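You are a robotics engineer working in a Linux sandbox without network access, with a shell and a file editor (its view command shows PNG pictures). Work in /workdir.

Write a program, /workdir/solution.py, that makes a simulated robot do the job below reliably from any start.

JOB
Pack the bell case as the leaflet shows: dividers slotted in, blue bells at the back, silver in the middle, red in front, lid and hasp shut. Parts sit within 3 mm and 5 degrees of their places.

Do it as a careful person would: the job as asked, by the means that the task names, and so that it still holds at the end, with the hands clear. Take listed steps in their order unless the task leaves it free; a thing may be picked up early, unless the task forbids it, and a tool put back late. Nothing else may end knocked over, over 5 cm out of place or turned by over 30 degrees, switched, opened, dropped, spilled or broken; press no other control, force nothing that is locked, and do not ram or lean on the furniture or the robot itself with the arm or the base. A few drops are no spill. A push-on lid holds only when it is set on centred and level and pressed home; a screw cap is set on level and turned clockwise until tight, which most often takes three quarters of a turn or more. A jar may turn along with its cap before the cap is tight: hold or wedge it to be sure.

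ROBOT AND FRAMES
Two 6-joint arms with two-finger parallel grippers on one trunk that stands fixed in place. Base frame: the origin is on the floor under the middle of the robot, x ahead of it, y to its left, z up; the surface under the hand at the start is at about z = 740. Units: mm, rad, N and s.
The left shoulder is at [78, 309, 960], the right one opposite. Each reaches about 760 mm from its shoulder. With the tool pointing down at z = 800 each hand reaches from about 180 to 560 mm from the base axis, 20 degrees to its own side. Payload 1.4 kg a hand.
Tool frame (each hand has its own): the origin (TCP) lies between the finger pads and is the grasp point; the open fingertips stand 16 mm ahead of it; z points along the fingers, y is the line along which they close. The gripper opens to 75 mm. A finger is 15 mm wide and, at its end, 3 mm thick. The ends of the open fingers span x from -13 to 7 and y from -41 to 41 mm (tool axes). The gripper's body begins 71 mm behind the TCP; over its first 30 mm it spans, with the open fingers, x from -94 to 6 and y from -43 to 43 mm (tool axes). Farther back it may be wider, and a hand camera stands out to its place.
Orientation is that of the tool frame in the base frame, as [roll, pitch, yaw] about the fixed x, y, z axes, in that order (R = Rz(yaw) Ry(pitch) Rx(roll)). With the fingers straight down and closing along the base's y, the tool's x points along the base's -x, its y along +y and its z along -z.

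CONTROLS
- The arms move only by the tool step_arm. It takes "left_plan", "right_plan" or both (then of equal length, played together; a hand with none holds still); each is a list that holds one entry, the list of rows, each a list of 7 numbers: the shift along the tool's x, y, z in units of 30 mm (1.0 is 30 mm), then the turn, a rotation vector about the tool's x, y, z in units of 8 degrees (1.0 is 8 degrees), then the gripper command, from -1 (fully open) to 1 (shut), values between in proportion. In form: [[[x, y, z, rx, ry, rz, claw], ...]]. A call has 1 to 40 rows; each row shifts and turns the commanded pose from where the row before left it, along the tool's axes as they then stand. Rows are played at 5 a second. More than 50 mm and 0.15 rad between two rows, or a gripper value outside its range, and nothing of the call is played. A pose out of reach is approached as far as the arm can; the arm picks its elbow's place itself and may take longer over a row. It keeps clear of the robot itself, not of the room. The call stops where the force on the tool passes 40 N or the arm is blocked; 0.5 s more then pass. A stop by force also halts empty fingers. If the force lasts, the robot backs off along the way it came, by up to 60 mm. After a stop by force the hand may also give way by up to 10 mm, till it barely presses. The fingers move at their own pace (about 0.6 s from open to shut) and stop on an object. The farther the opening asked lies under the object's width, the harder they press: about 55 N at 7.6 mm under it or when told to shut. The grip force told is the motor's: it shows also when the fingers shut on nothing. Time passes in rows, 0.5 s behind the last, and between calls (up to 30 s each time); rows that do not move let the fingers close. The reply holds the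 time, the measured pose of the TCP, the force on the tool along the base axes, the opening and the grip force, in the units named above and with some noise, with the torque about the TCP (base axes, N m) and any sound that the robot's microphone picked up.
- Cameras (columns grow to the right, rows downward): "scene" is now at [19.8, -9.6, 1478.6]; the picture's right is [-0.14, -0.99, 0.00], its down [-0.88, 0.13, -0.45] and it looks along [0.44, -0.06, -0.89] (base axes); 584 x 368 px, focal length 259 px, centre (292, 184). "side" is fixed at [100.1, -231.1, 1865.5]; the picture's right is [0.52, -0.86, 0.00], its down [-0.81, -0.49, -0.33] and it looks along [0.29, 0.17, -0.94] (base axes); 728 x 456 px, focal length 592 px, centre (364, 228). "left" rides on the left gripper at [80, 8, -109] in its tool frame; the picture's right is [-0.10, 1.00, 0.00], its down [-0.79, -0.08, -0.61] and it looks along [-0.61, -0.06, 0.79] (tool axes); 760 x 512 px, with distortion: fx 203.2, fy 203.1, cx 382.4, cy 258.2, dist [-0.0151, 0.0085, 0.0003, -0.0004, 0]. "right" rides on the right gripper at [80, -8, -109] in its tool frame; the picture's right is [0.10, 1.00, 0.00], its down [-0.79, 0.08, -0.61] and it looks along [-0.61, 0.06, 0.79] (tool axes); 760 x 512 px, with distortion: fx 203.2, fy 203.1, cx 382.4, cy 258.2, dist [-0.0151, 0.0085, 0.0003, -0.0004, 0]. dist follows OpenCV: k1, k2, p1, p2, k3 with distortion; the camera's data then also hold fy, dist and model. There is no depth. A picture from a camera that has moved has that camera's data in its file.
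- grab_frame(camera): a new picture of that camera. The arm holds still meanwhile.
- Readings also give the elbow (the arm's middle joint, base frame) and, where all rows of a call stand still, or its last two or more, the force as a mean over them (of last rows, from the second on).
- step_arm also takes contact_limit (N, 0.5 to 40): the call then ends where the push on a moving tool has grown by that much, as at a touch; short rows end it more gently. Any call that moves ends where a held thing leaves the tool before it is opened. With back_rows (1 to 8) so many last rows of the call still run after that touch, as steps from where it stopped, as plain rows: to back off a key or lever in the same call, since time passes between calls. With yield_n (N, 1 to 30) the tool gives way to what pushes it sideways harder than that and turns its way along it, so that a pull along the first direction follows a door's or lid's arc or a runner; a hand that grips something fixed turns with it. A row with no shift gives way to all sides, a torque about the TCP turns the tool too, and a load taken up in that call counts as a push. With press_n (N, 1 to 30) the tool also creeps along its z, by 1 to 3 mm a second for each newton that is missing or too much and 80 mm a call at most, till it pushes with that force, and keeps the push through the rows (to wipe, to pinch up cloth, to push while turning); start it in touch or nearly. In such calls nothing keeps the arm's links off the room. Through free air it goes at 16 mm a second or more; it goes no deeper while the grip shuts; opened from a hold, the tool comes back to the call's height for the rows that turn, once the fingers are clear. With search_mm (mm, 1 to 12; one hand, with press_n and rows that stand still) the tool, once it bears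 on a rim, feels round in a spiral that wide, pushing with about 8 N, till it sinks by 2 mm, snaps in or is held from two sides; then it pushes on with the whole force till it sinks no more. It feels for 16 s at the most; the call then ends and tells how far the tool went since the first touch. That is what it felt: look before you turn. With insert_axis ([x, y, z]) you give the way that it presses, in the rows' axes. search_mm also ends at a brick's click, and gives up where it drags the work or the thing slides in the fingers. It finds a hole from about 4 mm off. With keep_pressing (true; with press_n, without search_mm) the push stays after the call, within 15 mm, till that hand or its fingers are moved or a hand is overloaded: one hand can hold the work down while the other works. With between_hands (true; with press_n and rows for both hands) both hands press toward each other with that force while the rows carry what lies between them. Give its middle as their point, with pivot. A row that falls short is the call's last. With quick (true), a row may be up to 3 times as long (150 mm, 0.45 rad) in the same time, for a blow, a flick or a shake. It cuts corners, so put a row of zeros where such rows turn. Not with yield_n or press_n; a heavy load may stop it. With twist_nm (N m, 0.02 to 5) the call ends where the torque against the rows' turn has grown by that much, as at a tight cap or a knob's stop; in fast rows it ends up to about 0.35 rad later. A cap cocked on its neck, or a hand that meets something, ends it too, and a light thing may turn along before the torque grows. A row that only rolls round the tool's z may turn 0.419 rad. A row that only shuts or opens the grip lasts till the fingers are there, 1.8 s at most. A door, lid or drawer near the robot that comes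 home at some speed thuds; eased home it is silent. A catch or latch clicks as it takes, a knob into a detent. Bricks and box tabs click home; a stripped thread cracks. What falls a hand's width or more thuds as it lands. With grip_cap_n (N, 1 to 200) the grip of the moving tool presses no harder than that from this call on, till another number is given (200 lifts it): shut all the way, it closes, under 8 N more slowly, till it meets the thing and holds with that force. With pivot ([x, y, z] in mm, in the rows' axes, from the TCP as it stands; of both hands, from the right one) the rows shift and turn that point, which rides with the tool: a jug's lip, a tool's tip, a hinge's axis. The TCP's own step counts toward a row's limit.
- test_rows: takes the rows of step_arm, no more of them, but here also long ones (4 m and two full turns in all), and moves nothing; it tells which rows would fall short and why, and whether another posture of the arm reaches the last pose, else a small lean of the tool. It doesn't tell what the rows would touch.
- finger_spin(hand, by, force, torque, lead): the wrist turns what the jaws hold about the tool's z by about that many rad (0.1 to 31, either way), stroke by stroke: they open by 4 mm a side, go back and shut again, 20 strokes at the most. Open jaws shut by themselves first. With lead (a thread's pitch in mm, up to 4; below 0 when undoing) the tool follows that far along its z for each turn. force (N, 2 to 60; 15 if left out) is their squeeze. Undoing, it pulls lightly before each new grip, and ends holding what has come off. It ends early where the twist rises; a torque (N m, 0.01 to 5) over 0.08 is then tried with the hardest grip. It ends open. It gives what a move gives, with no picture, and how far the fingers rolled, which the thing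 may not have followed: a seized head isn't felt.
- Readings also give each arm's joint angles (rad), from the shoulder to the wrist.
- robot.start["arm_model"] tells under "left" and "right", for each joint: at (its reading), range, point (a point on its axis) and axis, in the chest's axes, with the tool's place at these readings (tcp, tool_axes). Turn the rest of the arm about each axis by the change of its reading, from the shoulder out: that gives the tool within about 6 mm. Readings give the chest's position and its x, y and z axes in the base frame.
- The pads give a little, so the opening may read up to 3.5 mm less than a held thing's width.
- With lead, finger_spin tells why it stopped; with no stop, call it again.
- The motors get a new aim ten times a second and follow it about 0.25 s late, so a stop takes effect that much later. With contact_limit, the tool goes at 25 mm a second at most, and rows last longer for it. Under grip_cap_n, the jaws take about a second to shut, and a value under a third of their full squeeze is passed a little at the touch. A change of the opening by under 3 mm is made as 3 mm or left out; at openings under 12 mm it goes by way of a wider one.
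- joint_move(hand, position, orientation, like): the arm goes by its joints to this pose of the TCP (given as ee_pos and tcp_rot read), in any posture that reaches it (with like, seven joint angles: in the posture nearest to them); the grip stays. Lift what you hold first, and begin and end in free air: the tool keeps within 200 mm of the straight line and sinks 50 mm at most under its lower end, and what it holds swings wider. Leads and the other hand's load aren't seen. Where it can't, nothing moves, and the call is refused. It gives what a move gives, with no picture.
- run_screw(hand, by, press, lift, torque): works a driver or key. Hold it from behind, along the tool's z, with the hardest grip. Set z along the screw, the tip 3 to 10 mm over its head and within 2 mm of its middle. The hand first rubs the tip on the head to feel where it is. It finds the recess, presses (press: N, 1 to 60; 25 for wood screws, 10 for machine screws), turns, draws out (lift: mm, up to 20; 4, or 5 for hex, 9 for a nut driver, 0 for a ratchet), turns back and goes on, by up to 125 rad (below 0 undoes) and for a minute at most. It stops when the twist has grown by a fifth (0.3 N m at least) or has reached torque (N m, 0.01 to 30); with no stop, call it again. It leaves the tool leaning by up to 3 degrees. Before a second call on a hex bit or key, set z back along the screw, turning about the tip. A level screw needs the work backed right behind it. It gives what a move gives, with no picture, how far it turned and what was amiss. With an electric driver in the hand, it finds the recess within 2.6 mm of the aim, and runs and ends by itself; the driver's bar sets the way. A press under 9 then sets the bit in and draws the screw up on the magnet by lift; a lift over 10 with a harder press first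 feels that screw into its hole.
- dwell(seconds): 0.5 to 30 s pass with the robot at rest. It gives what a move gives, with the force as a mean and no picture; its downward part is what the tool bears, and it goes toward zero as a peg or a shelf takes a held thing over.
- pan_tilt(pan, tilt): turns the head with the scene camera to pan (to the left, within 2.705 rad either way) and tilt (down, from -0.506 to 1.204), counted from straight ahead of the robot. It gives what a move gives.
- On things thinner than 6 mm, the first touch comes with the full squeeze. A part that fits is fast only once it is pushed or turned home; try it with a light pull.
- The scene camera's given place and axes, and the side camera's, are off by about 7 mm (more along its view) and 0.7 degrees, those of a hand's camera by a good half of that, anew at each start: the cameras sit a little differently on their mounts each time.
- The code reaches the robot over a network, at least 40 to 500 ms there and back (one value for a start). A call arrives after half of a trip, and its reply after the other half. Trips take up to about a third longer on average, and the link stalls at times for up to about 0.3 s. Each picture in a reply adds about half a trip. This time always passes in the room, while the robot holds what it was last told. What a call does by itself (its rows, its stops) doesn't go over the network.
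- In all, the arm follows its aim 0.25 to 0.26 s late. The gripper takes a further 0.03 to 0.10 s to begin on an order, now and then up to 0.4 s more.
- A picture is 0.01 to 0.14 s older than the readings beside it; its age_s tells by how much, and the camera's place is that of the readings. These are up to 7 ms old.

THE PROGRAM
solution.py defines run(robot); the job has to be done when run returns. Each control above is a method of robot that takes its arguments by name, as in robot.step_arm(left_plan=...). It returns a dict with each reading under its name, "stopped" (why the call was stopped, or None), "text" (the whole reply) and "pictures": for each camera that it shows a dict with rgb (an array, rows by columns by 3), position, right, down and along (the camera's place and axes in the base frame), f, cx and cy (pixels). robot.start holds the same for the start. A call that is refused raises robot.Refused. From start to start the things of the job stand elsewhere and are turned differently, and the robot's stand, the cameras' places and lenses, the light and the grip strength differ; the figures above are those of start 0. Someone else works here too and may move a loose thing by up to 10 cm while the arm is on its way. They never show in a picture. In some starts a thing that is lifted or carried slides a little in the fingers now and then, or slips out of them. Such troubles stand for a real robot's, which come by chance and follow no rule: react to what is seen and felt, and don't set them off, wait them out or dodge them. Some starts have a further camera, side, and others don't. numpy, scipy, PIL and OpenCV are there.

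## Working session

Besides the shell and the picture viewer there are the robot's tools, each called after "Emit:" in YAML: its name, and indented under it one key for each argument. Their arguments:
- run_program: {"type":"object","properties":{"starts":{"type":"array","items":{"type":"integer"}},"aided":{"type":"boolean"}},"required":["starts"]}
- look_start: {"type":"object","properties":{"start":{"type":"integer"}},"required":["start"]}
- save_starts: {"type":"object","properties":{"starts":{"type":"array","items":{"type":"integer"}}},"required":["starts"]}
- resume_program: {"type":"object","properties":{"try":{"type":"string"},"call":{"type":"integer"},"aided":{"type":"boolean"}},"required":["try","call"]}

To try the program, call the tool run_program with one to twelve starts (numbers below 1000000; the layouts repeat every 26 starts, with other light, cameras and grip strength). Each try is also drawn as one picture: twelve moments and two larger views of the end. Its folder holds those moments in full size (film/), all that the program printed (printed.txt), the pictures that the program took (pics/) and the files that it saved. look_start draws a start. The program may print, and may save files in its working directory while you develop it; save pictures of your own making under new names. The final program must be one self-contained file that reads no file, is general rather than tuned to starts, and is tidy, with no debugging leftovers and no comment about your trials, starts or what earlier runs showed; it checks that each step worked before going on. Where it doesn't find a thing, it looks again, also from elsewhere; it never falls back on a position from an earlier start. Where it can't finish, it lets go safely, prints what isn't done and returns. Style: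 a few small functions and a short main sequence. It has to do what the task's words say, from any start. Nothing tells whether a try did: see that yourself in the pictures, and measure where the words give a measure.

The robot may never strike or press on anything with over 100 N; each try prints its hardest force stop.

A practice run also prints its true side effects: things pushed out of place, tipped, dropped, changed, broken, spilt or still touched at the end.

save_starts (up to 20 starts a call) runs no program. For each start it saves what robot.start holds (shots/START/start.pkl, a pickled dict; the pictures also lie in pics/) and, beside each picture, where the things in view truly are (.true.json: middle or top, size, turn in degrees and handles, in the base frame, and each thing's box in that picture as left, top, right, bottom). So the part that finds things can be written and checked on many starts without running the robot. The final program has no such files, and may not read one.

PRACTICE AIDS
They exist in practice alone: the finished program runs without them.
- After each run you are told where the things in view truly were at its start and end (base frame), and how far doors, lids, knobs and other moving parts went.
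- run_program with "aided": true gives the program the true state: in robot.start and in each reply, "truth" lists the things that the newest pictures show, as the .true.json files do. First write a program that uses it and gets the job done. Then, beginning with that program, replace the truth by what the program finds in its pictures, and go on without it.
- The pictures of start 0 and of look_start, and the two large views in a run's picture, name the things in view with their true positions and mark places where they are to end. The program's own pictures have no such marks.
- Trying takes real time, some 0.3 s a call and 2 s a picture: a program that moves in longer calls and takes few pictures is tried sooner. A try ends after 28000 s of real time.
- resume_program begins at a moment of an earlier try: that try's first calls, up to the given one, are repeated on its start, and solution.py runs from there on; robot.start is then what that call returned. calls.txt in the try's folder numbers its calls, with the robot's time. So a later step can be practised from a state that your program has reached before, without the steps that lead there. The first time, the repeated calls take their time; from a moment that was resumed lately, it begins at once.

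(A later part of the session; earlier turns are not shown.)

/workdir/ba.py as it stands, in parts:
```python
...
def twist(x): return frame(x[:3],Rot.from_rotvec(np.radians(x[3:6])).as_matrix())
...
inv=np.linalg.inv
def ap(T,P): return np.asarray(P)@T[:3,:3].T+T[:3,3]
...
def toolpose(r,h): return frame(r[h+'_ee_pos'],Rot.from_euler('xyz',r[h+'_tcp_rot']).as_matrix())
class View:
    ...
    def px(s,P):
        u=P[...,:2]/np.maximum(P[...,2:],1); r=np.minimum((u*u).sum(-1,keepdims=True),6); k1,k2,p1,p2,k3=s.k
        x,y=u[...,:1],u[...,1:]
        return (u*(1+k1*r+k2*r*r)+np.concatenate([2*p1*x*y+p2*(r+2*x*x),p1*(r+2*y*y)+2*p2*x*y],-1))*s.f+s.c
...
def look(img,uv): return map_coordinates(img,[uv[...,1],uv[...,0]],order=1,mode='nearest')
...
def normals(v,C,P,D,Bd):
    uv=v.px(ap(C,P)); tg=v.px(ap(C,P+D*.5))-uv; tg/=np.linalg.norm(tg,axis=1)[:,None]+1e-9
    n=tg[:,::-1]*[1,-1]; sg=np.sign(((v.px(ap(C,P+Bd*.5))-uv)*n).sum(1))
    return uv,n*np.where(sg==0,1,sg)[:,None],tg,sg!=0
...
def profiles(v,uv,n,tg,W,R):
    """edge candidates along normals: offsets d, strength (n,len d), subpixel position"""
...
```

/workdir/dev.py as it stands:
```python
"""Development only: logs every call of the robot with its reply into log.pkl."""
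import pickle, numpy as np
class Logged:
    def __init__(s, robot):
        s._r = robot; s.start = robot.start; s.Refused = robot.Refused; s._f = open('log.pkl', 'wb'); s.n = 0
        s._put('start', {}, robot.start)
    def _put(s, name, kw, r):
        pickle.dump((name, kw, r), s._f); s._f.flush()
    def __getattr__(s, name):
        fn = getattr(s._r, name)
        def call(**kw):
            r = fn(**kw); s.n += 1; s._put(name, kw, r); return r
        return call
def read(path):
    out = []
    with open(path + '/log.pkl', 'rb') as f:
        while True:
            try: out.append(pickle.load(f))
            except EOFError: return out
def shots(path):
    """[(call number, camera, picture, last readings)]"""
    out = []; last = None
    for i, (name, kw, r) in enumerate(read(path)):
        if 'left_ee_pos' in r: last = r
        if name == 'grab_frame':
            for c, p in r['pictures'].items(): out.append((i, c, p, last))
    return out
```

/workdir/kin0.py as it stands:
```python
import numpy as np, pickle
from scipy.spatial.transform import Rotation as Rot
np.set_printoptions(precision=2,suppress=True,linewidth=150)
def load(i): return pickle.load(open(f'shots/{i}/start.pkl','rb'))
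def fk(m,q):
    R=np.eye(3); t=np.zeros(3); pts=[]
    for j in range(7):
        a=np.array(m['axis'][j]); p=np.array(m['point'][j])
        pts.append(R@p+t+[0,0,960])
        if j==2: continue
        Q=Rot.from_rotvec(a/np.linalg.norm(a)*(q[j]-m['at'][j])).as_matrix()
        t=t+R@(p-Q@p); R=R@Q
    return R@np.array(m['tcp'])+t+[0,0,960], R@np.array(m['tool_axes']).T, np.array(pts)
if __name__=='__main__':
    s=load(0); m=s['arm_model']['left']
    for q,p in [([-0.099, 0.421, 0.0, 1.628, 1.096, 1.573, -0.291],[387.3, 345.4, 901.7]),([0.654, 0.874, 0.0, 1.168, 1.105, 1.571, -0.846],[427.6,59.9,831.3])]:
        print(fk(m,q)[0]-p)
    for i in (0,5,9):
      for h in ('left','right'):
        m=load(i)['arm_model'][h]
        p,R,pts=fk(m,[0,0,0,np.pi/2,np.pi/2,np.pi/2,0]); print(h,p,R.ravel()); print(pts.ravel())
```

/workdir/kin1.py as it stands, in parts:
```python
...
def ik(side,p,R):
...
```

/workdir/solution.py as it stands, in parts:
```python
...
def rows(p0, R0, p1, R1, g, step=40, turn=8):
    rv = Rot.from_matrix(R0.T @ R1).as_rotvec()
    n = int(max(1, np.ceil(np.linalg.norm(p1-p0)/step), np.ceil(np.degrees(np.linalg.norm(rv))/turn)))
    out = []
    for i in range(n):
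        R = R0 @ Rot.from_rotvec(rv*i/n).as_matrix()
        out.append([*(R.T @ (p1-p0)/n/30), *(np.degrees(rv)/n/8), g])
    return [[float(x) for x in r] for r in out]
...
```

View /workdir/v/a.png

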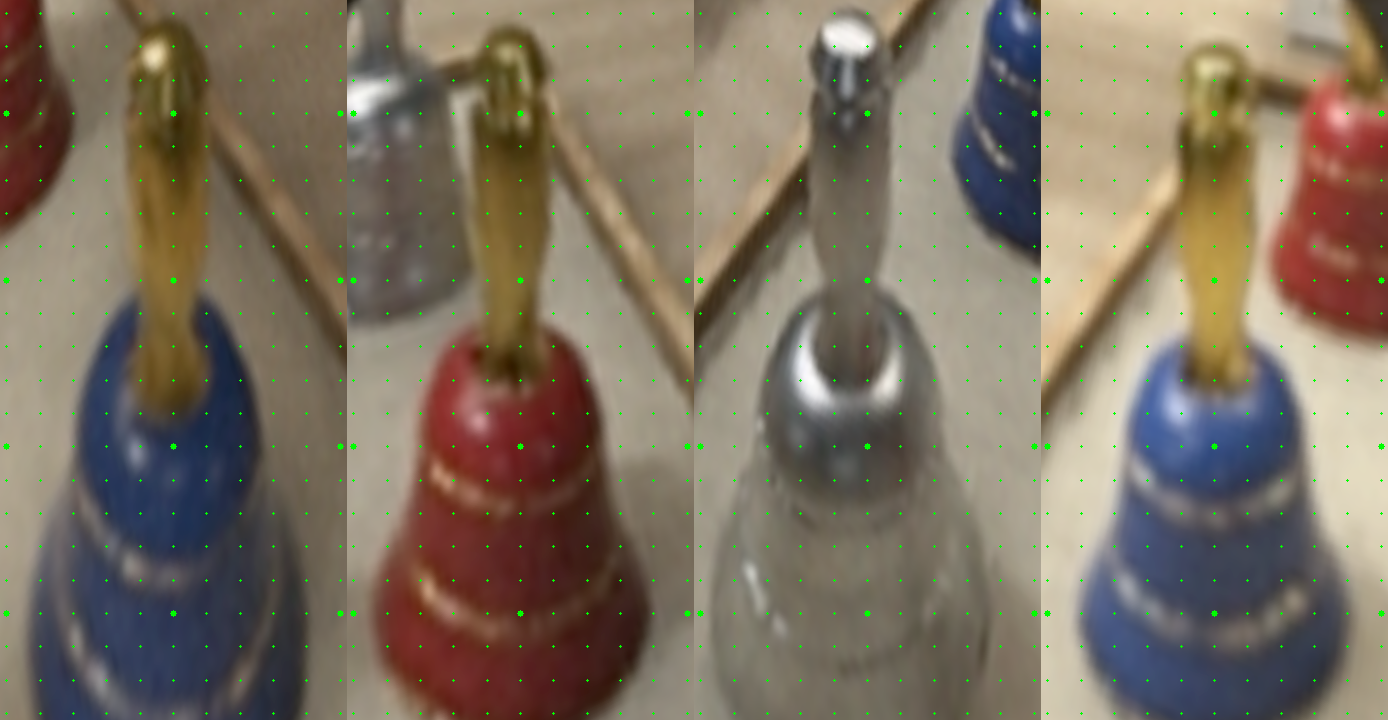

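```bash
cd /workdir; cat > g_bell2.py <<'EOF'
from g_bell import *
obs,g=pickle.load(open('v/tray_obs.pkl','rb'))
Z=np.array([0,2,6,12,20,27,32,36,39,43,48,55,62,68,73,76,79,82,83.5,84.]); R=np.array([20.7,20.3,18.3,16,14.3,13.3,12,9.5,6,5,4.2,4.9,5.7,5.9,5,5,5.5,4.3,2.2,0])
def contour(eye,R):
    z=np.arange(.5,84,1.); r=np.interp(z,Z,R); sl=np.gradient(r,z); rho=np.hypot(*eye[:2]); a0=np.arctan2(eye[1],eye[0])
    c=(r+sl*(eye[2]-z))/rho; k=np.abs(c)<1
    a=np.r_[a0+np.arccos(c[k]),a0-np.arccos(c[k]),np.linspace(0,2*np.pi,60,endpoint=False)]
    z=np.r_[z[k],z[k],np.zeros(60)]; sl=np.r_[sl[k],sl[k],np.zeros(60)]; r=np.interp(z,Z,R)
    rad=np.c_[np.cos(a),np.sin(a),0*a]; P=rad*r[:,None]+[0,0,1]*z[:,None]; N=rad-[0,0,1]*sl[:,None]
    V=eye-P; V/=np.linalg.norm(V,axis=1)[:,None]; D=np.cross(N,V); D[-60:]=np.cross(rad[-60:],[0,0,1]); D/=np.linalg.norm(D,axis=1)[:,None]
    Q=P[:,None]+V[:,None]*np.arange(-60,90,2)[:,None]; inside=(np.hypot(Q[...,0],Q[...,1])<np.interp(Q[...,2],Z,R,0,0)-.15)
    ok=~inside[:,30:].any(1)
    return P[ok],D[ok],N[ok],rad[ok],z[ok]
items=[]
for o in obs:
    for x,y,col in ((-75,-75,'b'),(-75,0,'r'),(0,-75,'r'),(0,75,'b'),(75,0,'b'),(75,75,'r')):
        uv=o.v.px(ap(o.C,[[x,y,6],[x,y,50],[x,y,90]]))
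        if look(o.mask,uv).any() or 'start3' in o.i[0] and (x,y)==(-75,0): continue
        items.append([o,np.array([x,y,6.]),col,np.array([x,y,6.])])
R0=R.copy()
for rad_ in (3,3,2,2,1,1,1,.7,.7,.7):
    N_=2*len(items)+len(Z); H=np.eye(N_)*.3; b=np.zeros(N_); b[-len(Z):]=.3*(R0-R); rr=[]
    for j,(o,p,col,_) in enumerate(items):
        P,D,Nn,rad,z=contour(inv(o.C)[:3,3]-p,R); P=P+p
        uv,n,tg,pol=normals(o.v,o.C,P,D,Nn); pos,st=profiles(o.v,uv,n,tg,np.zeros((len(P),3)),rad_+2); w=st*np.exp(-.5*(pos/rad_)**2); k=w.argmax(1); ii=np.arange(len(k)); off=pos[ii,k]; w=w[ii,k]
        d=lambda e:((o.v.px(ap(o.C,P+.01*e))-uv)*n).sum(1)/.01
        J=np.c_[d(np.array([1,0,0])),d(np.array([0,1,0])),d(rad)[:,None]*np.array([np.interp(z,Z,e) for e in np.eye(len(Z))]).T]
        ix=np.r_[2*j,2*j+1,N_-len(Z):N_]; H[np.ix_(ix,ix)]+=J.T@(J*w[:,None]); b[ix]+=J.T@(w*off); rr+=list(off[w>.2])
    x=np.linalg.solve(H,b)
    for j,it in enumerate(items): it[1][:2]+=x[2*j:2*j+2]
    R[:-1]+=x[-len(Z):-1]
print(np.median(np.abs(rr)),list(zip(Z.tolist(),R.round(1).tolist())))
e=np.array([it[1]-it[3] for it in items]); print(len(e),e.mean(0),e.std(0),np.median(np.abs(e),0))
EOF
python3 g_bell2.py
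cat > g_fric.py <<'EOF'
from ba import *
import dev,glob
from kin1 import ik
import sys
for d in ['runs/004_start0']+sorted(glob.glob('runs/005_*'))[:4]:
  log=dev.read(d)
  for h,side in (('left',1),('right',-1)):
    cmd=toolpose(log[0][2],h); IK=lambda T:ik(side,T[:3,3],T[:3,:3]); rows=[]
    for name,kw,r in log[1:]:
        if h+'_plan' not in kw: continue
        Q=[IK(cmd)]
        for row in kw[h+'_plan'][0]:
            cmd=cmd@twist(np.array(row[:6])*[30,30,30,8,8,8]); Q.append(IK(cmd))
        if any(q is None for q in Q): continue
        rows.append(np.degrees(np.r_[Q[-3]-Q[-4],Q[-1]-IK(toolpose(r,h))]))
    A=np.array(rows); out=[]
    for j in range(6):
        p,n=A[A[:,j]>.3,6+j],A[A[:,j]<-.3,6+j]
        out.append('%5.2f(%.2f)/%5.2f(%.2f)'%(p.mean(),p.std(),n.mean(),n.std()))
    print(d[-7:],h[0],' '.join(out))
    if d.endswith('t0') and h=='left': print(A[10:34])
EOF
python3 g_fric.py 2>/dev/null
```

```text
0.2371732 [(0.0, 20.6), (2.0, 19.6), (6.0, 18.0), (12.0, 15.7), (20.0, 14.3), (27.0, 13.6), (32.0, 11.7), (36.0, 9.1), (39.0, 7.6), (43.0, 6.0), (48.0, 4.7), (55.0, 5.9), (62.0, 6.0), (68.0, 6.1), (73.0, 5.9), (76.0, 5.4), (79.0, 6.0), (82.0, 4.6), (83.5, 3.7), (84.0, 0.0)]
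116 [0.4  0.81 0.  ] [1.55 1.53 0.  ] [0.65 0.51 0.  ]
_start0 l  0.16(0.14)/-0.08(0.12)  0.48(0.33)/-0.33(0.25)  0.11(0.35)/-0.49(0.56)  0.28(0.29)/-0.10(0.30)  0.30(0.13)/-0.26(0.12)  0.26(0.21)/-0.19(0.17)
[[  3.72   2.48  -3.87   1.38   0.     0.87   0.06   0.74  -1.     0.67   0.19   0.04]
 [  2.29   2.85  -4.84   1.98   0.     8.29   0.21   1.47  -2.15   0.92  -0.06   0.11]
 [  0.     1.49   2.85  -4.33   0.     0.     0.19   0.68  -0.56   0.18   0.03   0.09]
 [  0.89  -2.76   5.23  -7.74   4.19  -0.08   0.05  -0.22  -0.12   0.08   0.43  -0.1 ]
 [  0.34   0.49  -0.84   1.75  -1.53  -5.75   0.04   0.33  -0.14  -0.07  -0.45  -0.44]
 [  0.28   0.7   -2.     2.64   0.57  -6.29   0.2    0.31  -0.29   0.15   0.23  -0.11]
 [  0.49   2.12   0.88  -3.     0.     0.49   0.22   0.56  -0.33   0.01   0.32   0.2 ]
 [ -2.13  -3.33   6.09  -6.51  -5.61  -1.18  -0.06  -0.27  -0.13   0.2   -0.36  -0.4 ]
 [  1.58   7.02 -11.07   9.31   4.69   2.3    0.17   0.8   -0.98   0.51   0.22   0.2 ]
 [ -0.33  -3.3    5.46  -6.45  -0.05   4.58  -0.02  -0.3    0.3   -0.49  -0.04   0.38]
 [ -0.76   1.77  -2.64   3.54  -1.12   5.48  -0.07   0.53  -0.74   0.59  -0.24   0.56]
 [ -0.04  -0.99   1.65  -0.66   0.     5.96  -0.06  -0.75   0.83  -0.57  -0.13   0.66]
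 [  1.12  -0.73  -0.15   0.88   0.    -5.55   0.34  -0.26  -0.09   0.06   0.1   -0.27]
 [  2.07  -1.52   8.73 -12.02   4.75   1.07   0.44   0.17   0.1   -0.36   0.34   0.58]
 [ -2.58  -4.93   1.46   3.16  -2.91  -8.07   0.09   0.     0.2    0.01  -0.26  -0.13]
 [  3.31   2.09   0.27  -0.15   2.35   9.28   0.42   0.62  -0.05  -0.07   0.62   0.61]
 [ -1.48   6.73 -11.2    5.54  -1.    -1.34  -0.23  -0.04   0.44  -0.43  -0.42  -0.32]
 [  1.39  -3.82   6.53  -2.58   0.2    1.38   0.06  -0.37   0.12  -0.1   -0.15  -0.01]
 [  1.5   -3.54   5.9   -2.21   0.22   1.5   -0.01  -0.33   0.05  -0.09   0.02   0.05]
 [ -1.5    3.54  -5.9    2.21  -0.22  -1.5   -0.35   0.35  -0.27   0.24  -0.19  -0.4 ]
 [ -2.24  -2.39   4.01  -1.83  -0.33  -2.23  -0.15  -0.69   0.2   -0.01  -0.2   -0.28]
 [  2.24   2.39  -4.01   1.83   0.33   2.23  -0.03   0.48  -0.27   0.32   0.03  -0.  ]
 [  2.13   2.63  -4.5    2.07   0.31   2.12   0.07   0.13   0.12   0.02   0.24   0.18]
 [ -2.13  -2.63   4.5   -2.07  -0.31  -2.12  -0.01  -0.86   0.64  -0.33  -0.05  -0.15]]
_start0 r  0.14(0.15)/-0.08(0.23)  0.28(0.26)/-0.56(0.39)  0.45(0.58)/-0.21(0.47)  0.36(0.23)/-0.36(0.39)  0.23(0.12)/-0.22(0.13)  0.31(0.16)/-0.24(0.28)
start10 l  0.20(0.14)/-0.15(0.40)  0.34(0.49)/-0.30(0.55) -0.03(0.09)/-0.35(0.61)  0.17(0.42)/-0.26(0.32)  0.23(0.16)/-0.25(0.19)  0.43(0.16)/-0.19(0.34)
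start10 r  0.05(0.19)/ 0.08(0.03)  0.30(0.24)/-0.52(0.12)  0.46(0.02)/-0.48(0.22)  0.36(0.18)/-0.22(0.10)  0.36(0.11)/-0.31(0.08)  0.22(0.24)/-0.03(0.15)
start12 l  0.04(0.09)/-0.13(0.15)  0.34(0.12)/-0.50(0.26)  0.56(0.25)/-0.32(0.16)  0.09(0.18)/-0.15(0.13)  0.22(0.16)/-0.27(0.10)  0.41(0.16)/-0.19(0.12)
start12 r  0.19(0.10)/-0.06(0.15)  0.30(0.15)/-0.39(0.38)  0.33(0.07)/-0.40(0.29)  0.60(0.16)/-0.21(0.21)  0.33(0.08)/-0.12(0.18)  0.36(0.24)/-0.27(0.13)
start14 l  0.01(0.13)/-0.26(0.20)  0.29(0.18)/-0.46(0.18)  0.32(0.35)/-0.12(0.22)  0.06(0.21)/-0.56(0.32)  0.11(0.21)/-0.48(0.14)  0.15(0.13)/-0.19(0.16)
start14 r  0.27(0.12)/ 0.07(0.11)  0.37(0.16)/-0.38(0.07)  0.24(0.00)/-0.27(0.17)  0.64(0.10)/-0.17(0.22)  0.35(0.12)/-0.09(0.00)  0.26(0.06)/-0.12(0.18)
start21 l  0.26(0.24)/ 0.03(0.43)  0.14(0.19)/-0.29(0.17)  0.60(0.43)/-0.18(0.37)  0.34(0.34)/-0.51(0.40)  0.26(0.09)/-0.29(0.13)  0.41(0.21)/-0.09(0.34)
start21 r  0.39(0.18)/ 0.07(0.40)  0.36(0.50)/-0.02(0.27) -0.08(0.00)/-0.31(0.52)  0.01(0.06)/-0.22(0.24)  0.31(0.27)/-0.06(0.08)  0.49(0.26)/ 0.02(0.36)
```

```bash
cd /workdir && ls && cat dev.py && cat solution.py
```

```text
__pycache__
ba.py
dev.py
g_bell.py
g_bell2.py
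g_case.py
g_case2.py
g_fric.py
g_hand.py
g_kin.py
g_rack.py
kin0.py
kin1.py
mont.py
pics
runs
shots
solution.py
start0
t.py
v
"""Development only: logs every call of the robot with its reply into log.pkl."""
import pickle, numpy as np
class Logged:
    def __init__(s, robot):
        s._r = robot; s.start = robot.start; s.Refused = robot.Refused; s._f = open('log.pkl', 'wb'); s.n = 0
        s._put('start', {}, robot.start)
    def _put(s, name, kw, r):
        pickle.dump((name, kw, r), s._f); s._f.flush()
    def __getattr__(s, name):
        fn = getattr(s._r, name)
        def call(**kw):
            r = fn(**kw); s.n += 1; s._put(name, kw, r); return r
        return call
def read(path):
    out = []
    with open(path + '/log.pkl', 'rb') as f:
        while True:
            try: out.append(pickle.load(f))
            except EOFError: return out
def shots(path):
    """[(call number, camera, picture, last readings)]"""
    out = []; last = None
    for i, (name, kw, r) in enumerate(read(path)):
        if 'left_ee_pos' in r: last = r
        if name == 'grab_frame':
            for c, p in r['pictures'].items(): out.append((i, c, p, last))
    return out
import sys, json, glob; sys.path.insert(0,'/workdir')
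import numpy as np, dev
from kin1 import *
def pose(r, h):
    return np.array(r[h+'_ee_pos'], float), Rot.from_euler('xyz', r[h+'_tcp_rot']).as_matrix()
def rows(p0, R0, p1, R1, g, step=40, turn=8):
    rv = Rot.from_matrix(R0.T @ R1).as_rotvec()
    n = int(max(1, np.ceil(np.linalg.norm(p1-p0)/step), np.ceil(np.degrees(np.linalg.norm(rv))/turn)))
    out = []
    for i in range(n):
        R = R0 @ Rot.from_rotvec(rv*i/n).as_matrix()
        out.append([*(R.T @ (p1-p0)/n/30), *(np.degrees(rv)/n/8), g])
    return [[float(x) for x in r] for r in out]
def run(robot):
    robot = dev.Logged(robot)
    r = robot.start
    cmd = {h: pose(r, h) for h in ('left', 'right')}
    def go(h, p, R, gap=75, pic=True):
        p = np.array(p, float); g=1-gap/37.5
        q = ik(1 if h=='left' else -1, p, R)
        if q is None or (q<LO).any() or (q>HI).any(): print('skip', h, p, q); return
        pl = rows(*cmd[h], p, R, g) + [[0,0,0,0,0,0,g]]*2
        r = robot.step_arm(**{h+'_plan': [pl]})
        cmd[h] = (p, R)
        if r['stopped']: print(r['stopped'])
        if pic: robot.grab_frame(camera=h)
    L,Rr='left','right'
    go(L,[240,480,960],down(0),75,False); go(Rr,[240,-480,960],down(0),75,False)
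    robot.pan_tilt(pan=0.1,tilt=1.08)
    T={t['name']:t for t in robot.grab_frame(camera='scene')['truth']}
    def at(n,x,y,z):
        a=np.radians(T[n]['yaw']+90); c=T[n]['centre']
        return [c[0]+x*np.cos(a)-y*np.sin(a),c[1]+x*np.sin(a)+y*np.cos(a),z]
    hd=lambda n:T[n]['yaw']+90
    for h,s in ((L,1),(Rr,-1)):
        for gap in (75,45,12): go(h,[400,330*s,900],down(s*20,5),gap)
    go(Rr,[240,-480,960],down(0),75,False)
    n='divider tray'
    go(L,at(n,0,0,880),down(hd(n),5),75); go(L,at(n,-50,0,815),down(hd(n),20),20); go(L,at(n,0,0,830),down(hd(n)-90,0),20); go(L,at(n,20,0,810),down(hd(n)-90,15),20)
    go(L,at(n,0,0,900),down(hd(n)-45,5),20,False)
    n='bell case'
    go(L,at(n,-60,0,890),down(hd(n)-20,15),75); go(L,at(n,-26,0,850),down(hd(n)-90,10),10); go(L,at(n,-26,0,850),down(hd(n),20),10)
    go(L,at(n,-60,0,900),down(hd(n),20),75,False)
    go(L,[240,480,960],down(0),75,False)
    n='souvenir bell tray'
    go(Rr,at(n,-20,0,910),down(hd(n),10),75); go(Rr,at(n,-75,0,865),down(hd(n),15),30); go(Rr,at(n,0,75,865),down(hd(n)+30,20),30); go(Rr,at(n,75,0,865),down(hd(n),25),30)
    go(Rr,at(n,0,0,900),down(hd(n)+70,10),30)
```

```bash
cd /workdir && cat kin1.py g_kin.py ba.py
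```

```text
import numpy as np
from kin0 import *
LO=np.array([-2.583,-1.536,0.035,-1.536,0.035,-2.059]); HI=np.array([3.019,2.059,3.054,1.536,3.107,2.059])
def ik(side,p,R):
    # side +1 left, -1 right
    w=p-44*R[:,0]-166.3*R[:,2]-[60,300*side,960]
    yaw=np.arctan2(w[1],w[0]); B=Rot.from_euler('z',-yaw).as_matrix(); Rl=B@R; w=B@w
    z=Rl[:,2]; pitch=np.arctan2(-z[0],-z[2]); roll=np.arcsin(z[1])
    M=(Rot.from_euler('y',pitch)*Rot.from_euler('x',roll)).as_matrix().T@Rl
    spin=np.arctan2(-M[1,0],-M[0,0])
    u=w[0]-20+74*np.sin(pitch); v=w[2]+74*np.cos(pitch)
    L1,L2=264,np.hypot(245,60); d=np.hypot(u,v)
    c=(d*d-L1*L1-L2*L2)/(2*L1*L2)
    if abs(c)>1: return None
    bend=np.arccos(c); q1=np.arctan2(u,v)-np.arctan2(L2*np.sin(bend),L1+L2*c)
    e=bend-np.arctan2(245,60)
    return np.array([-side*yaw,q1,e+np.pi/2,pitch-q1-e+np.pi/2,np.pi/2+side*roll,side*spin])
def down(yaw=0,tilt=0):
    return (Rot.from_euler('z',yaw,degrees=True)*Rot.from_euler('y',-tilt,degrees=True)).as_matrix()@np.diag([-1.,1,-1])
if __name__=='__main__':
    s=load(0)
    for h,sd in (('left',1),('right',-1)):
        R=down(30,20); p=np.array([400,100*sd,820.]); q=ik(sd,p,R); pp,RR,_=fk(s['arm_model'][h],np.insert(q,2,0)); print(q,pp-p,np.abs(RR-R).max())
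    for z in (790,820,900,960):
      for hd in (0,45,90):
        out=[]
        for tilt in (0,10,20,30,40,50,70,90):
            ok=[r for r in range(100,800,2) if (q:=ik(1,np.array([60+r,300,z]),down(hd,tilt))) is not None and (q>LO+.03).all() and (q<HI-.03).all() and q[2]>.6]
            out.append((tilt,ok[0],ok[-1]) if ok else None)
        print(z,hd,out)
from g_case import *
from kin1 import ik
from scipy.optimize import least_squares
obs,g=pickle.load(open('v/case_obs2.pkl','rb'))
def rot(ax,a): return frame(R=Rot.from_euler(ax,a).as_matrix())
def chain(side,q):
    # returns joint frames and tool
    T=frame((60,300*side,960))@rot('z',-side*q[0]); F=[T]
    T=T@frame((20,0,0))@rot('y',q[1]); F+=[T]
    T=T@frame((0,0,264))@rot('y',q[2]-np.pi/2); F+=[T]
    T=T@frame((245,0,60))@rot('y',q[3]-np.pi/2); F+=[T]
    T=T@frame((0,0,-74))@rot('x',side*(q[4]-np.pi/2)); F+=[T]
    T=T@rot('z',side*q[5]); F+=[T]
    return F,T@frame((-44,0,-166.3),np.diag([-1.,1,-1]))
def grav(side,q):
    def U(q):
        F,T=chain(side,q); return (1.4*ap(F[1],(0,0,132))[2]+1.0*ap(F[2],(122,0,55))[2]+.45*ap(F[3],(0,0,-55))[2]+.4*ap(F[4],(0,0,0))[2]+.75*ap(F[5],(-8,0,-75))[2])*9.81e-3
    return np.array([-(U(q+e*1e-4)-U(q))/1e-4 for e in np.eye(6)])
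if __name__=='__main__':
  for h,side in (('left',1),('right',-1)):
    O=[o for o in obs if o.h==h and o.i not in (50,111)]
    for o in O: o.q=ik(side,o.tool[:3,3],o.tool[:3,:3]); o.tau=grav(side,o.q)
    for mode in ('off','off+flex','off+flex+play'):
        def res(x,show=False):
            W=flat(443,59,4)@twist([4+x[12],x[13],0,0,0,x[14]]); out=[]
            for o in O:
                q=o.q+np.radians(x[:6])
                if 'flex' in mode: q=q+np.radians(x[15:21])*o.tau
                if 'play' in mode: q=q+np.radians(x[21:27])*np.tanh(o.tau/.03)
                T=chain(side,q)[1]@twist(x[6:12])
                e=untwist(inv(T)@W@inv(o.C)@inv(o.M)); out+=list(e/[.3,.3,.3,.1,.1,.1])
                if show: print(o.i,e,np.degrees(o.q).round(0),o.tau)
            return np.r_[out,x/np.r_[[2]*6,[3]*3,[1]*3,.4,.4,.4,[.3]*6,[.3]*6]]
        s=least_squares(res,np.zeros(27)); x=s.x
        print(h,mode,'cost',s.cost.round(1),'off',x[:6],'he',x[6:12],'w',x[12:15],'flex',x[15:21],'play',x[21:])
        if mode=='off+flex': res(x,True)
"""dev: edge based bundle adjustment to measure geometry"""
import numpy as np, cv2
from scipy.spatial.transform import Rotation as Rot
from scipy.ndimage import map_coordinates
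np.set_printoptions(precision=2,suppress=True,linewidth=170)
def frame(p=(0,0,0),R=np.eye(3)):
    T=np.eye(4); T[:3,:3]=R; T[:3,3]=p; return T
def twist(x): return frame(x[:3],Rot.from_rotvec(np.radians(x[3:6])).as_matrix())
def untwist(T): return np.r_[T[:3,3],np.degrees(Rot.from_matrix(T[:3,:3]).as_rotvec())]
inv=np.linalg.inv
def ap(T,P): return np.asarray(P)@T[:3,:3].T+T[:3,3]
def flat(x,y,yaw,z=740): return twist([x,y,z,0,0,yaw])
def toolpose(r,h): return frame(r[h+'_ee_pos'],Rot.from_euler('xyz',r[h+'_tcp_rot']).as_matrix())
class View:
    def __init__(s,p):
        s.rgb=np.asarray(p['rgb']); s.f=np.array([p['f'],p.get('fy',p['f'])]); s.c=np.array([p['cx'],p['cy']])-0.5; s.k=p.get('dist',np.zeros(5))
        s.T=frame(p['position'],Rot.from_matrix(np.array([p['right'],p['down'],p['along']]).T).as_matrix())
        s.g=cv2.GaussianBlur(s.rgb.astype(np.float32),(0,0),0.6)
        s.lum=s.g.mean(2)
    def px(s,P):
        u=P[...,:2]/np.maximum(P[...,2:],1); r=np.minimum((u*u).sum(-1,keepdims=True),6); k1,k2,p1,p2,k3=s.k
        x,y=u[...,:1],u[...,1:]
        return (u*(1+k1*r+k2*r*r)+np.concatenate([2*p1*x*y+p2*(r+2*x*x),p1*(r+2*y*y)+2*p2*x*y],-1))*s.f+s.c
    def ray(s,uv):
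        K=np.array([[s.f[0],0,s.c[0]],[0,s.f[1],s.c[1]],[0,0,1]])
        u=cv2.undistortPoints(np.array(uv,float).reshape(-1,1,2),K,np.array(s.k,float))[:,0]
        return np.c_[u,np.ones(len(u))]
def look(img,uv): return map_coordinates(img,[uv[...,1],uv[...,0]],order=1,mode='nearest')
def hidden(eye,P,boxes):
    h=np.zeros(len(P),bool)
    for T,lo,hi in boxes:
        I=inv(T); e=ap(I,eye); d=ap(I,P)-e; d[np.abs(d)<1e-9]=1e-9
        a=(np.array(lo)+.15-e)/d; b=(np.array(hi)-.15-e)/d
        t0=np.minimum(a,b).max(1); t1=np.maximum(a,b).min(1)
        h|=(t0<t1)&(t0<1)&(t1>0)
    return h
def hand_mask(v,M,gap):
    m=np.zeros(v.lum.shape,np.uint8); I=inv(M); g=gap/2
    parts=[[(x,s*(g+y),z) for x,y,z in [(9,-3,19),(9,6,19),(-13,-3,19),(-13,6,19),(10,-3,-55),(10,27,-52),(-70,-3,-50),(-70,27,-50),(10,-3,-75),(10,27,-75)]] for s in (1,-1)]
    parts.append([(x,y,z) for x in (10,-94) for y in (-46,46) for z in (-56,-140)])
    for P in parts: cv2.fillConvexPoly(m,cv2.convexHull(v.px(ap(I,np.array(P,float))).astype(np.int32)),1)
    return m
def samples(segs,step=6):
    """segs: list of (a,b,bright_dir,tag) -> idx,t"""
    I=[];Tt=[]
    for i,s in enumerate(segs):
        n=max(1,int(np.linalg.norm(np.subtract(s[1],s[0]))/step)); I+= [i]*n; Tt+=list((np.arange(n)+.5)/n)
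    return np.array(I),np.array(Tt)
def pts(segs,I,t):
    A=np.array([s[0] for s in segs],float)[I]; B=np.array([s[1] for s in segs],float)[I]
    D=(B-A)/np.linalg.norm(B-A,axis=1)[:,None]
    return A+(B-A)*t[:,None],D,np.array([s[2] for s in segs],float)[I]
def normals(v,C,P,D,Bd):
    uv=v.px(ap(C,P)); tg=v.px(ap(C,P+D*.5))-uv; tg/=np.linalg.norm(tg,axis=1)[:,None]+1e-9
    n=tg[:,::-1]*[1,-1]; sg=np.sign(((v.px(ap(C,P+Bd*.5))-uv)*n).sum(1))
    return uv,n*np.where(sg==0,1,sg)[:,None],tg,sg!=0
def search(v,uv,n,tg,pol,R,img=None):
    img=v.lum if img is None else img
    d=np.arange(-R-1,R+1.01,.5)
    pr=np.mean([look(img,uv[:,None]+d[:,None]*n[:,None]+k*tg[:,None]) for k in (-1.5,0,1.5)],0)
    g=(pr[:,2:]-pr[:,:-2]); d=d[1:-1]; g=np.where(pol[:,None],g,np.abs(g))
    pk=(g[:,1:-1]>=g[:,:-2])&(g[:,1:-1]>g[:,2:])
    k=(pk*g[:,1:-1]*np.exp(-(d[1:-1]/R)**2)).argmax(1)+1; i=np.arange(len(k))
    a,b,c=g[i,k-1],g[i,k],g[i,k+1]
    off=d[k]+.5*np.clip(.5*(a-c)/np.minimum(a-2*b+c,-1e-6),-1,1)
    return off,np.where(pk[i,k-1],b,0)
def overlay(v,uv,crop=None,sc=3,col=(0,255,0),im=None,gain=1):
    if im is None: im=cv2.resize(np.clip(255*(v.rgb/255.)**(1/gain),0,255).astype(np.uint8),None,fx=sc,fy=sc,interpolation=cv2.INTER_CUBIC)
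    for p in uv:
        if np.abs(p).max()<2000: cv2.circle(im,tuple(np.round(((p+.5)*sc-.5)*8).astype(int)),8,col,-1,cv2.LINE_AA,3)
    return im if crop is None else im[crop[1]*sc:crop[3]*sc,crop[0]*sc:crop[2]*sc]
def save(name,ims,cols=2):
    h=max(i.shape[0] for i in ims); w=max(i.shape[1] for i in ims); M=np.zeros((h*((len(ims)+cols-1)//cols),w*cols,3),np.uint8)
    for j,i in enumerate(ims): M[j//cols*h:j//cols*h+i.shape[0],j%cols*w:j%cols*w+i.shape[1]]=i
    cv2.imwrite(name,M[...,::-1])
def coarse(v,C,P,D,Bd,rng=7):
    uv,n,tg,pol=normals(v,C,P,D,Bd); L=np.log(cv2.GaussianBlur(v.lum,(0,0),2)+15)
    gx,gy=cv2.Sobel(L,-1,1,0)/8,cv2.Sobel(L,-1,0,1)/8
    a=np.arange(-rng,rng+.1,.7); G=np.stack(np.meshgrid(a,a,np.arange(-rng,rng+.1,1.4)),-1).reshape(-1,3)
    Q=np.einsum('kij,nj->kni',Rot.from_rotvec(np.radians(G)).as_matrix(),ap(C,P)); u=v.px(Q)
    s=np.clip(look(gx,u)*n[:,0]+look(gy,u)*n[:,1],-.08,.08).sum(1)
    return twist(np.r_[0,0,0,G[s.argmax()]])@C
class Obs: pass
def bundle(obs,model,g,free,radii,step=6,verbose=True):
    """obs: objects with v, C (object->camera), mask. model(g)->(segs,boxes)"""
    segs,_=model(g); I,t=samples(segs,step); g=dict(g)
    for R in radii:
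        segs,boxes=model(g); P,D,Bd=pts(segs,I,t); n_=len(free)
        dP=[pts(model({**g,k:g[k]+.01})[0],I,t)[0] for k in free]
        N=6*len(obs)+n_; H=np.zeros((N,N)); b=np.zeros(N); allr=[]
        for j,o in enumerate(obs):
            uv,n,tg,pol=normals(o.v,o.C,P,D,Bd)
            ok=~hidden(inv(o.C)[:3,3],P,boxes)&(look(o.mask,uv)==0)&(uv>3).all(1)&(uv<np.array(o.mask.shape[::-1])-4).all(1)
            off,st=search(o.v,uv,n,tg,pol,R); ok&=st>2.5
            J=np.array([((o.v.px(ap(twist(e*.01)@o.C,P))-uv)*n).sum(1)/.01 for e in np.eye(6)]+[((o.v.px(ap(o.C,q))-uv)*n).sum(1)/.01 for q in dP]).T
            w=ok*np.minimum(st/10,1)/(1+(off/(R*.25))**2)
            ix=np.r_[6*j:6*j+6,N-n_:N]; H[np.ix_(ix,ix)]+=J.T@(J*w[:,None]); b[ix]+=J.T@(w*off)
            o.ok,o.off,o.uv,o.n,o.I=ok,off,uv,n,I; allr+=list(off[ok])
        H+=np.eye(N)*.02; x=np.linalg.solve(H,b)
        for j,o in enumerate(obs): o.C=twist(x[6*j:6*j+6])@o.C
        for k,d in zip(free,x[N-n_:]): g[k]+=d
    if verbose:
        sd=np.sqrt(np.diag(inv(H)))[N-n_:]*.3
        print('med',np.median(np.abs(allr)).round(3),len(allr),{k:(round(float(g[k]),2),round(float(s),2)) for k,s in zip(free,sd)})
    return g

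def profiles(v,uv,n,tg,W,R):
    """edge candidates along normals: offsets d, strength (n,len d), subpixel position"""
    d=np.arange(-R-1,R+1.01,.5,dtype=np.float32)
    pr=0
    for k in (-1.5,0,1.5):
        m=(uv[:,None]+d[:,None]*n[:,None]+k*tg[:,None]).astype(np.float32)
        pr=pr+cv2.remap(v.g,m,None,cv2.INTER_LINEAR,borderMode=cv2.BORDER_REPLICATE)/3
    g=pr[:,2:]-pr[:,:-2]; mag=np.linalg.norm(g,axis=2)
    a,b,c=mag[:,:-2],mag[:,1:-1],mag[:,2:]
    pos=d[2:-2]+.25*np.clip((a-c)/np.minimum(a-2*b+c,-1e-6),-1,1)
    good=(b>=a)&(b>c)&((g[:,1:-1]*W[:,None]).sum(2)>=0)
    s=b/(pr[:,2:-2].mean(2)+40)
    return pos,good*s*s/(s*s+.12**2)
def multistart(pos,st,J,sig,K=150,seed=0):
    top=np.argsort(-st,1)[:,:8]; pos=np.take_along_axis(pos,top,1); st=np.take_along_axis(st,top,1)
    Js=J*sig; X=np.random.default_rng(seed).normal(size=(K,len(sig))); X[0]=0
    JJ=(Js[:,:,None]*Js[:,None]).reshape(len(J),-1)
    for s in (4,3,3,2,2,1.5,1.5,1,1,.7,.7,.7):
        w=st*np.exp(-.5*((pos-(X@Js.T)[...,None])/s)**2)
        k=w.argmax(2); w=np.take_along_axis(w,k[...,None],2)[...,0]; t=pos[np.arange(len(pos)),k]
        X=np.linalg.solve((w@JJ).reshape(K,len(sig),-1)+np.eye(len(sig)),((w*t)@Js)[...,None])[...,0]
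    sc=w.sum(1)-.5*(X*X).sum(1); b=sc.argmax()
    return X[b]*sig,w[b].mean()
def refit(o,model,g,sig,R,K=150,step=6):
    segs,boxes=model(g); I,t=samples(segs,step); P,D,Bd=pts(segs,I,t)
    uv,n,tg,pol=normals(o.v,o.C,P,D,Bd)
    ok=~hidden(inv(o.C)[:3,3],P,boxes)&(look(o.mask,uv)==0)&(uv>3).all(1)&(uv<np.array(o.mask.shape[::-1])-4).all(1)
    W=np.array([s[4] if len(s)>4 else (1,1,1) for s in segs],float)[I]*pol[:,None]
    P,uv,n,tg,W=P[ok],uv[ok],n[ok],tg[ok],W[ok]
    pos,st=profiles(o.v,uv,n,tg,W,R)
    mv=lambda e: inv(o.M)@twist(e)@o.M@o.C
    J=np.array([((o.v.px(ap(mv(e*.01),P))-uv)*n).sum(1)/.01 for e in np.eye(6)]).T
    x,q=multistart(pos,st,J,np.array(sig,float),K); o.C=mv(x); return q
def bundle(obs,model,g,free,radii,step=6,verbose=True,fixpose=False):
    segs,_=model(g); I,t=samples(segs,step); g=dict(g)
    for R in radii:
        segs,boxes=model(g); P,D,Bd=pts(segs,I,t); n_=len(free)
        W0=np.array([s[4] if len(s)>4 else (1,1,1) for s in segs],float)[I]
        dP=[pts(model({**g,k:g[k]+.01})[0],I,t)[0] for k in free]
        N=6*len(obs)+n_; H=np.zeros((N,N)); b=np.zeros(N); allr=[]
        for j,o in enumerate(obs):
            uv,n,tg,pol=normals(o.v,o.C,P,D,Bd)
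            ok=~hidden(inv(o.C)[:3,3],P,boxes)&(look(o.mask,uv)==0)&(uv>3).all(1)&(uv<np.array(o.mask.shape[::-1])-4).all(1)
            pos,st=profiles(o.v,uv,n,tg,W0*pol[:,None],R+2); w=st*np.exp(-.5*(pos/R)**2); k=w.argmax(1); ii=np.arange(len(k)); off=pos[ii,k]; w=w[ii,k]*ok; ok=ok&(w>.1)
            J=np.array([((o.v.px(ap(twist(e*.01)@o.C,P))-uv)*n).sum(1)/.01*(not fixpose) for e in np.eye(6)]+[((o.v.px(ap(o.C,q))-uv)*n).sum(1)/.01 for q in dP]).T
            ix=np.r_[6*j:6*j+6,N-n_:N]; H[np.ix_(ix,ix)]+=J.T@(J*w[:,None]); b[ix]+=J.T@(w*off)
            o.ok,o.off,o.uv,o.n,o.I=ok,off,uv,n,I; allr+=list(off[ok])
        H+=np.eye(N)*.02; x=np.linalg.solve(H,b)
        for j,o in enumerate(obs): o.C=twist(x[6*j:6*j+6])@o.C
        for k,d in zip(free,x[N-n_:]): g[k]+=d
    if verbose:
        sd=np.sqrt(np.diag(inv(H)))[N-n_:]*.3
        print('med',np.median(np.abs(allr)).round(3),len(allr),{k:(round(float(g[k]),2),round(float(s),2)) for k,s in zip(free,sd)})
    return g
```

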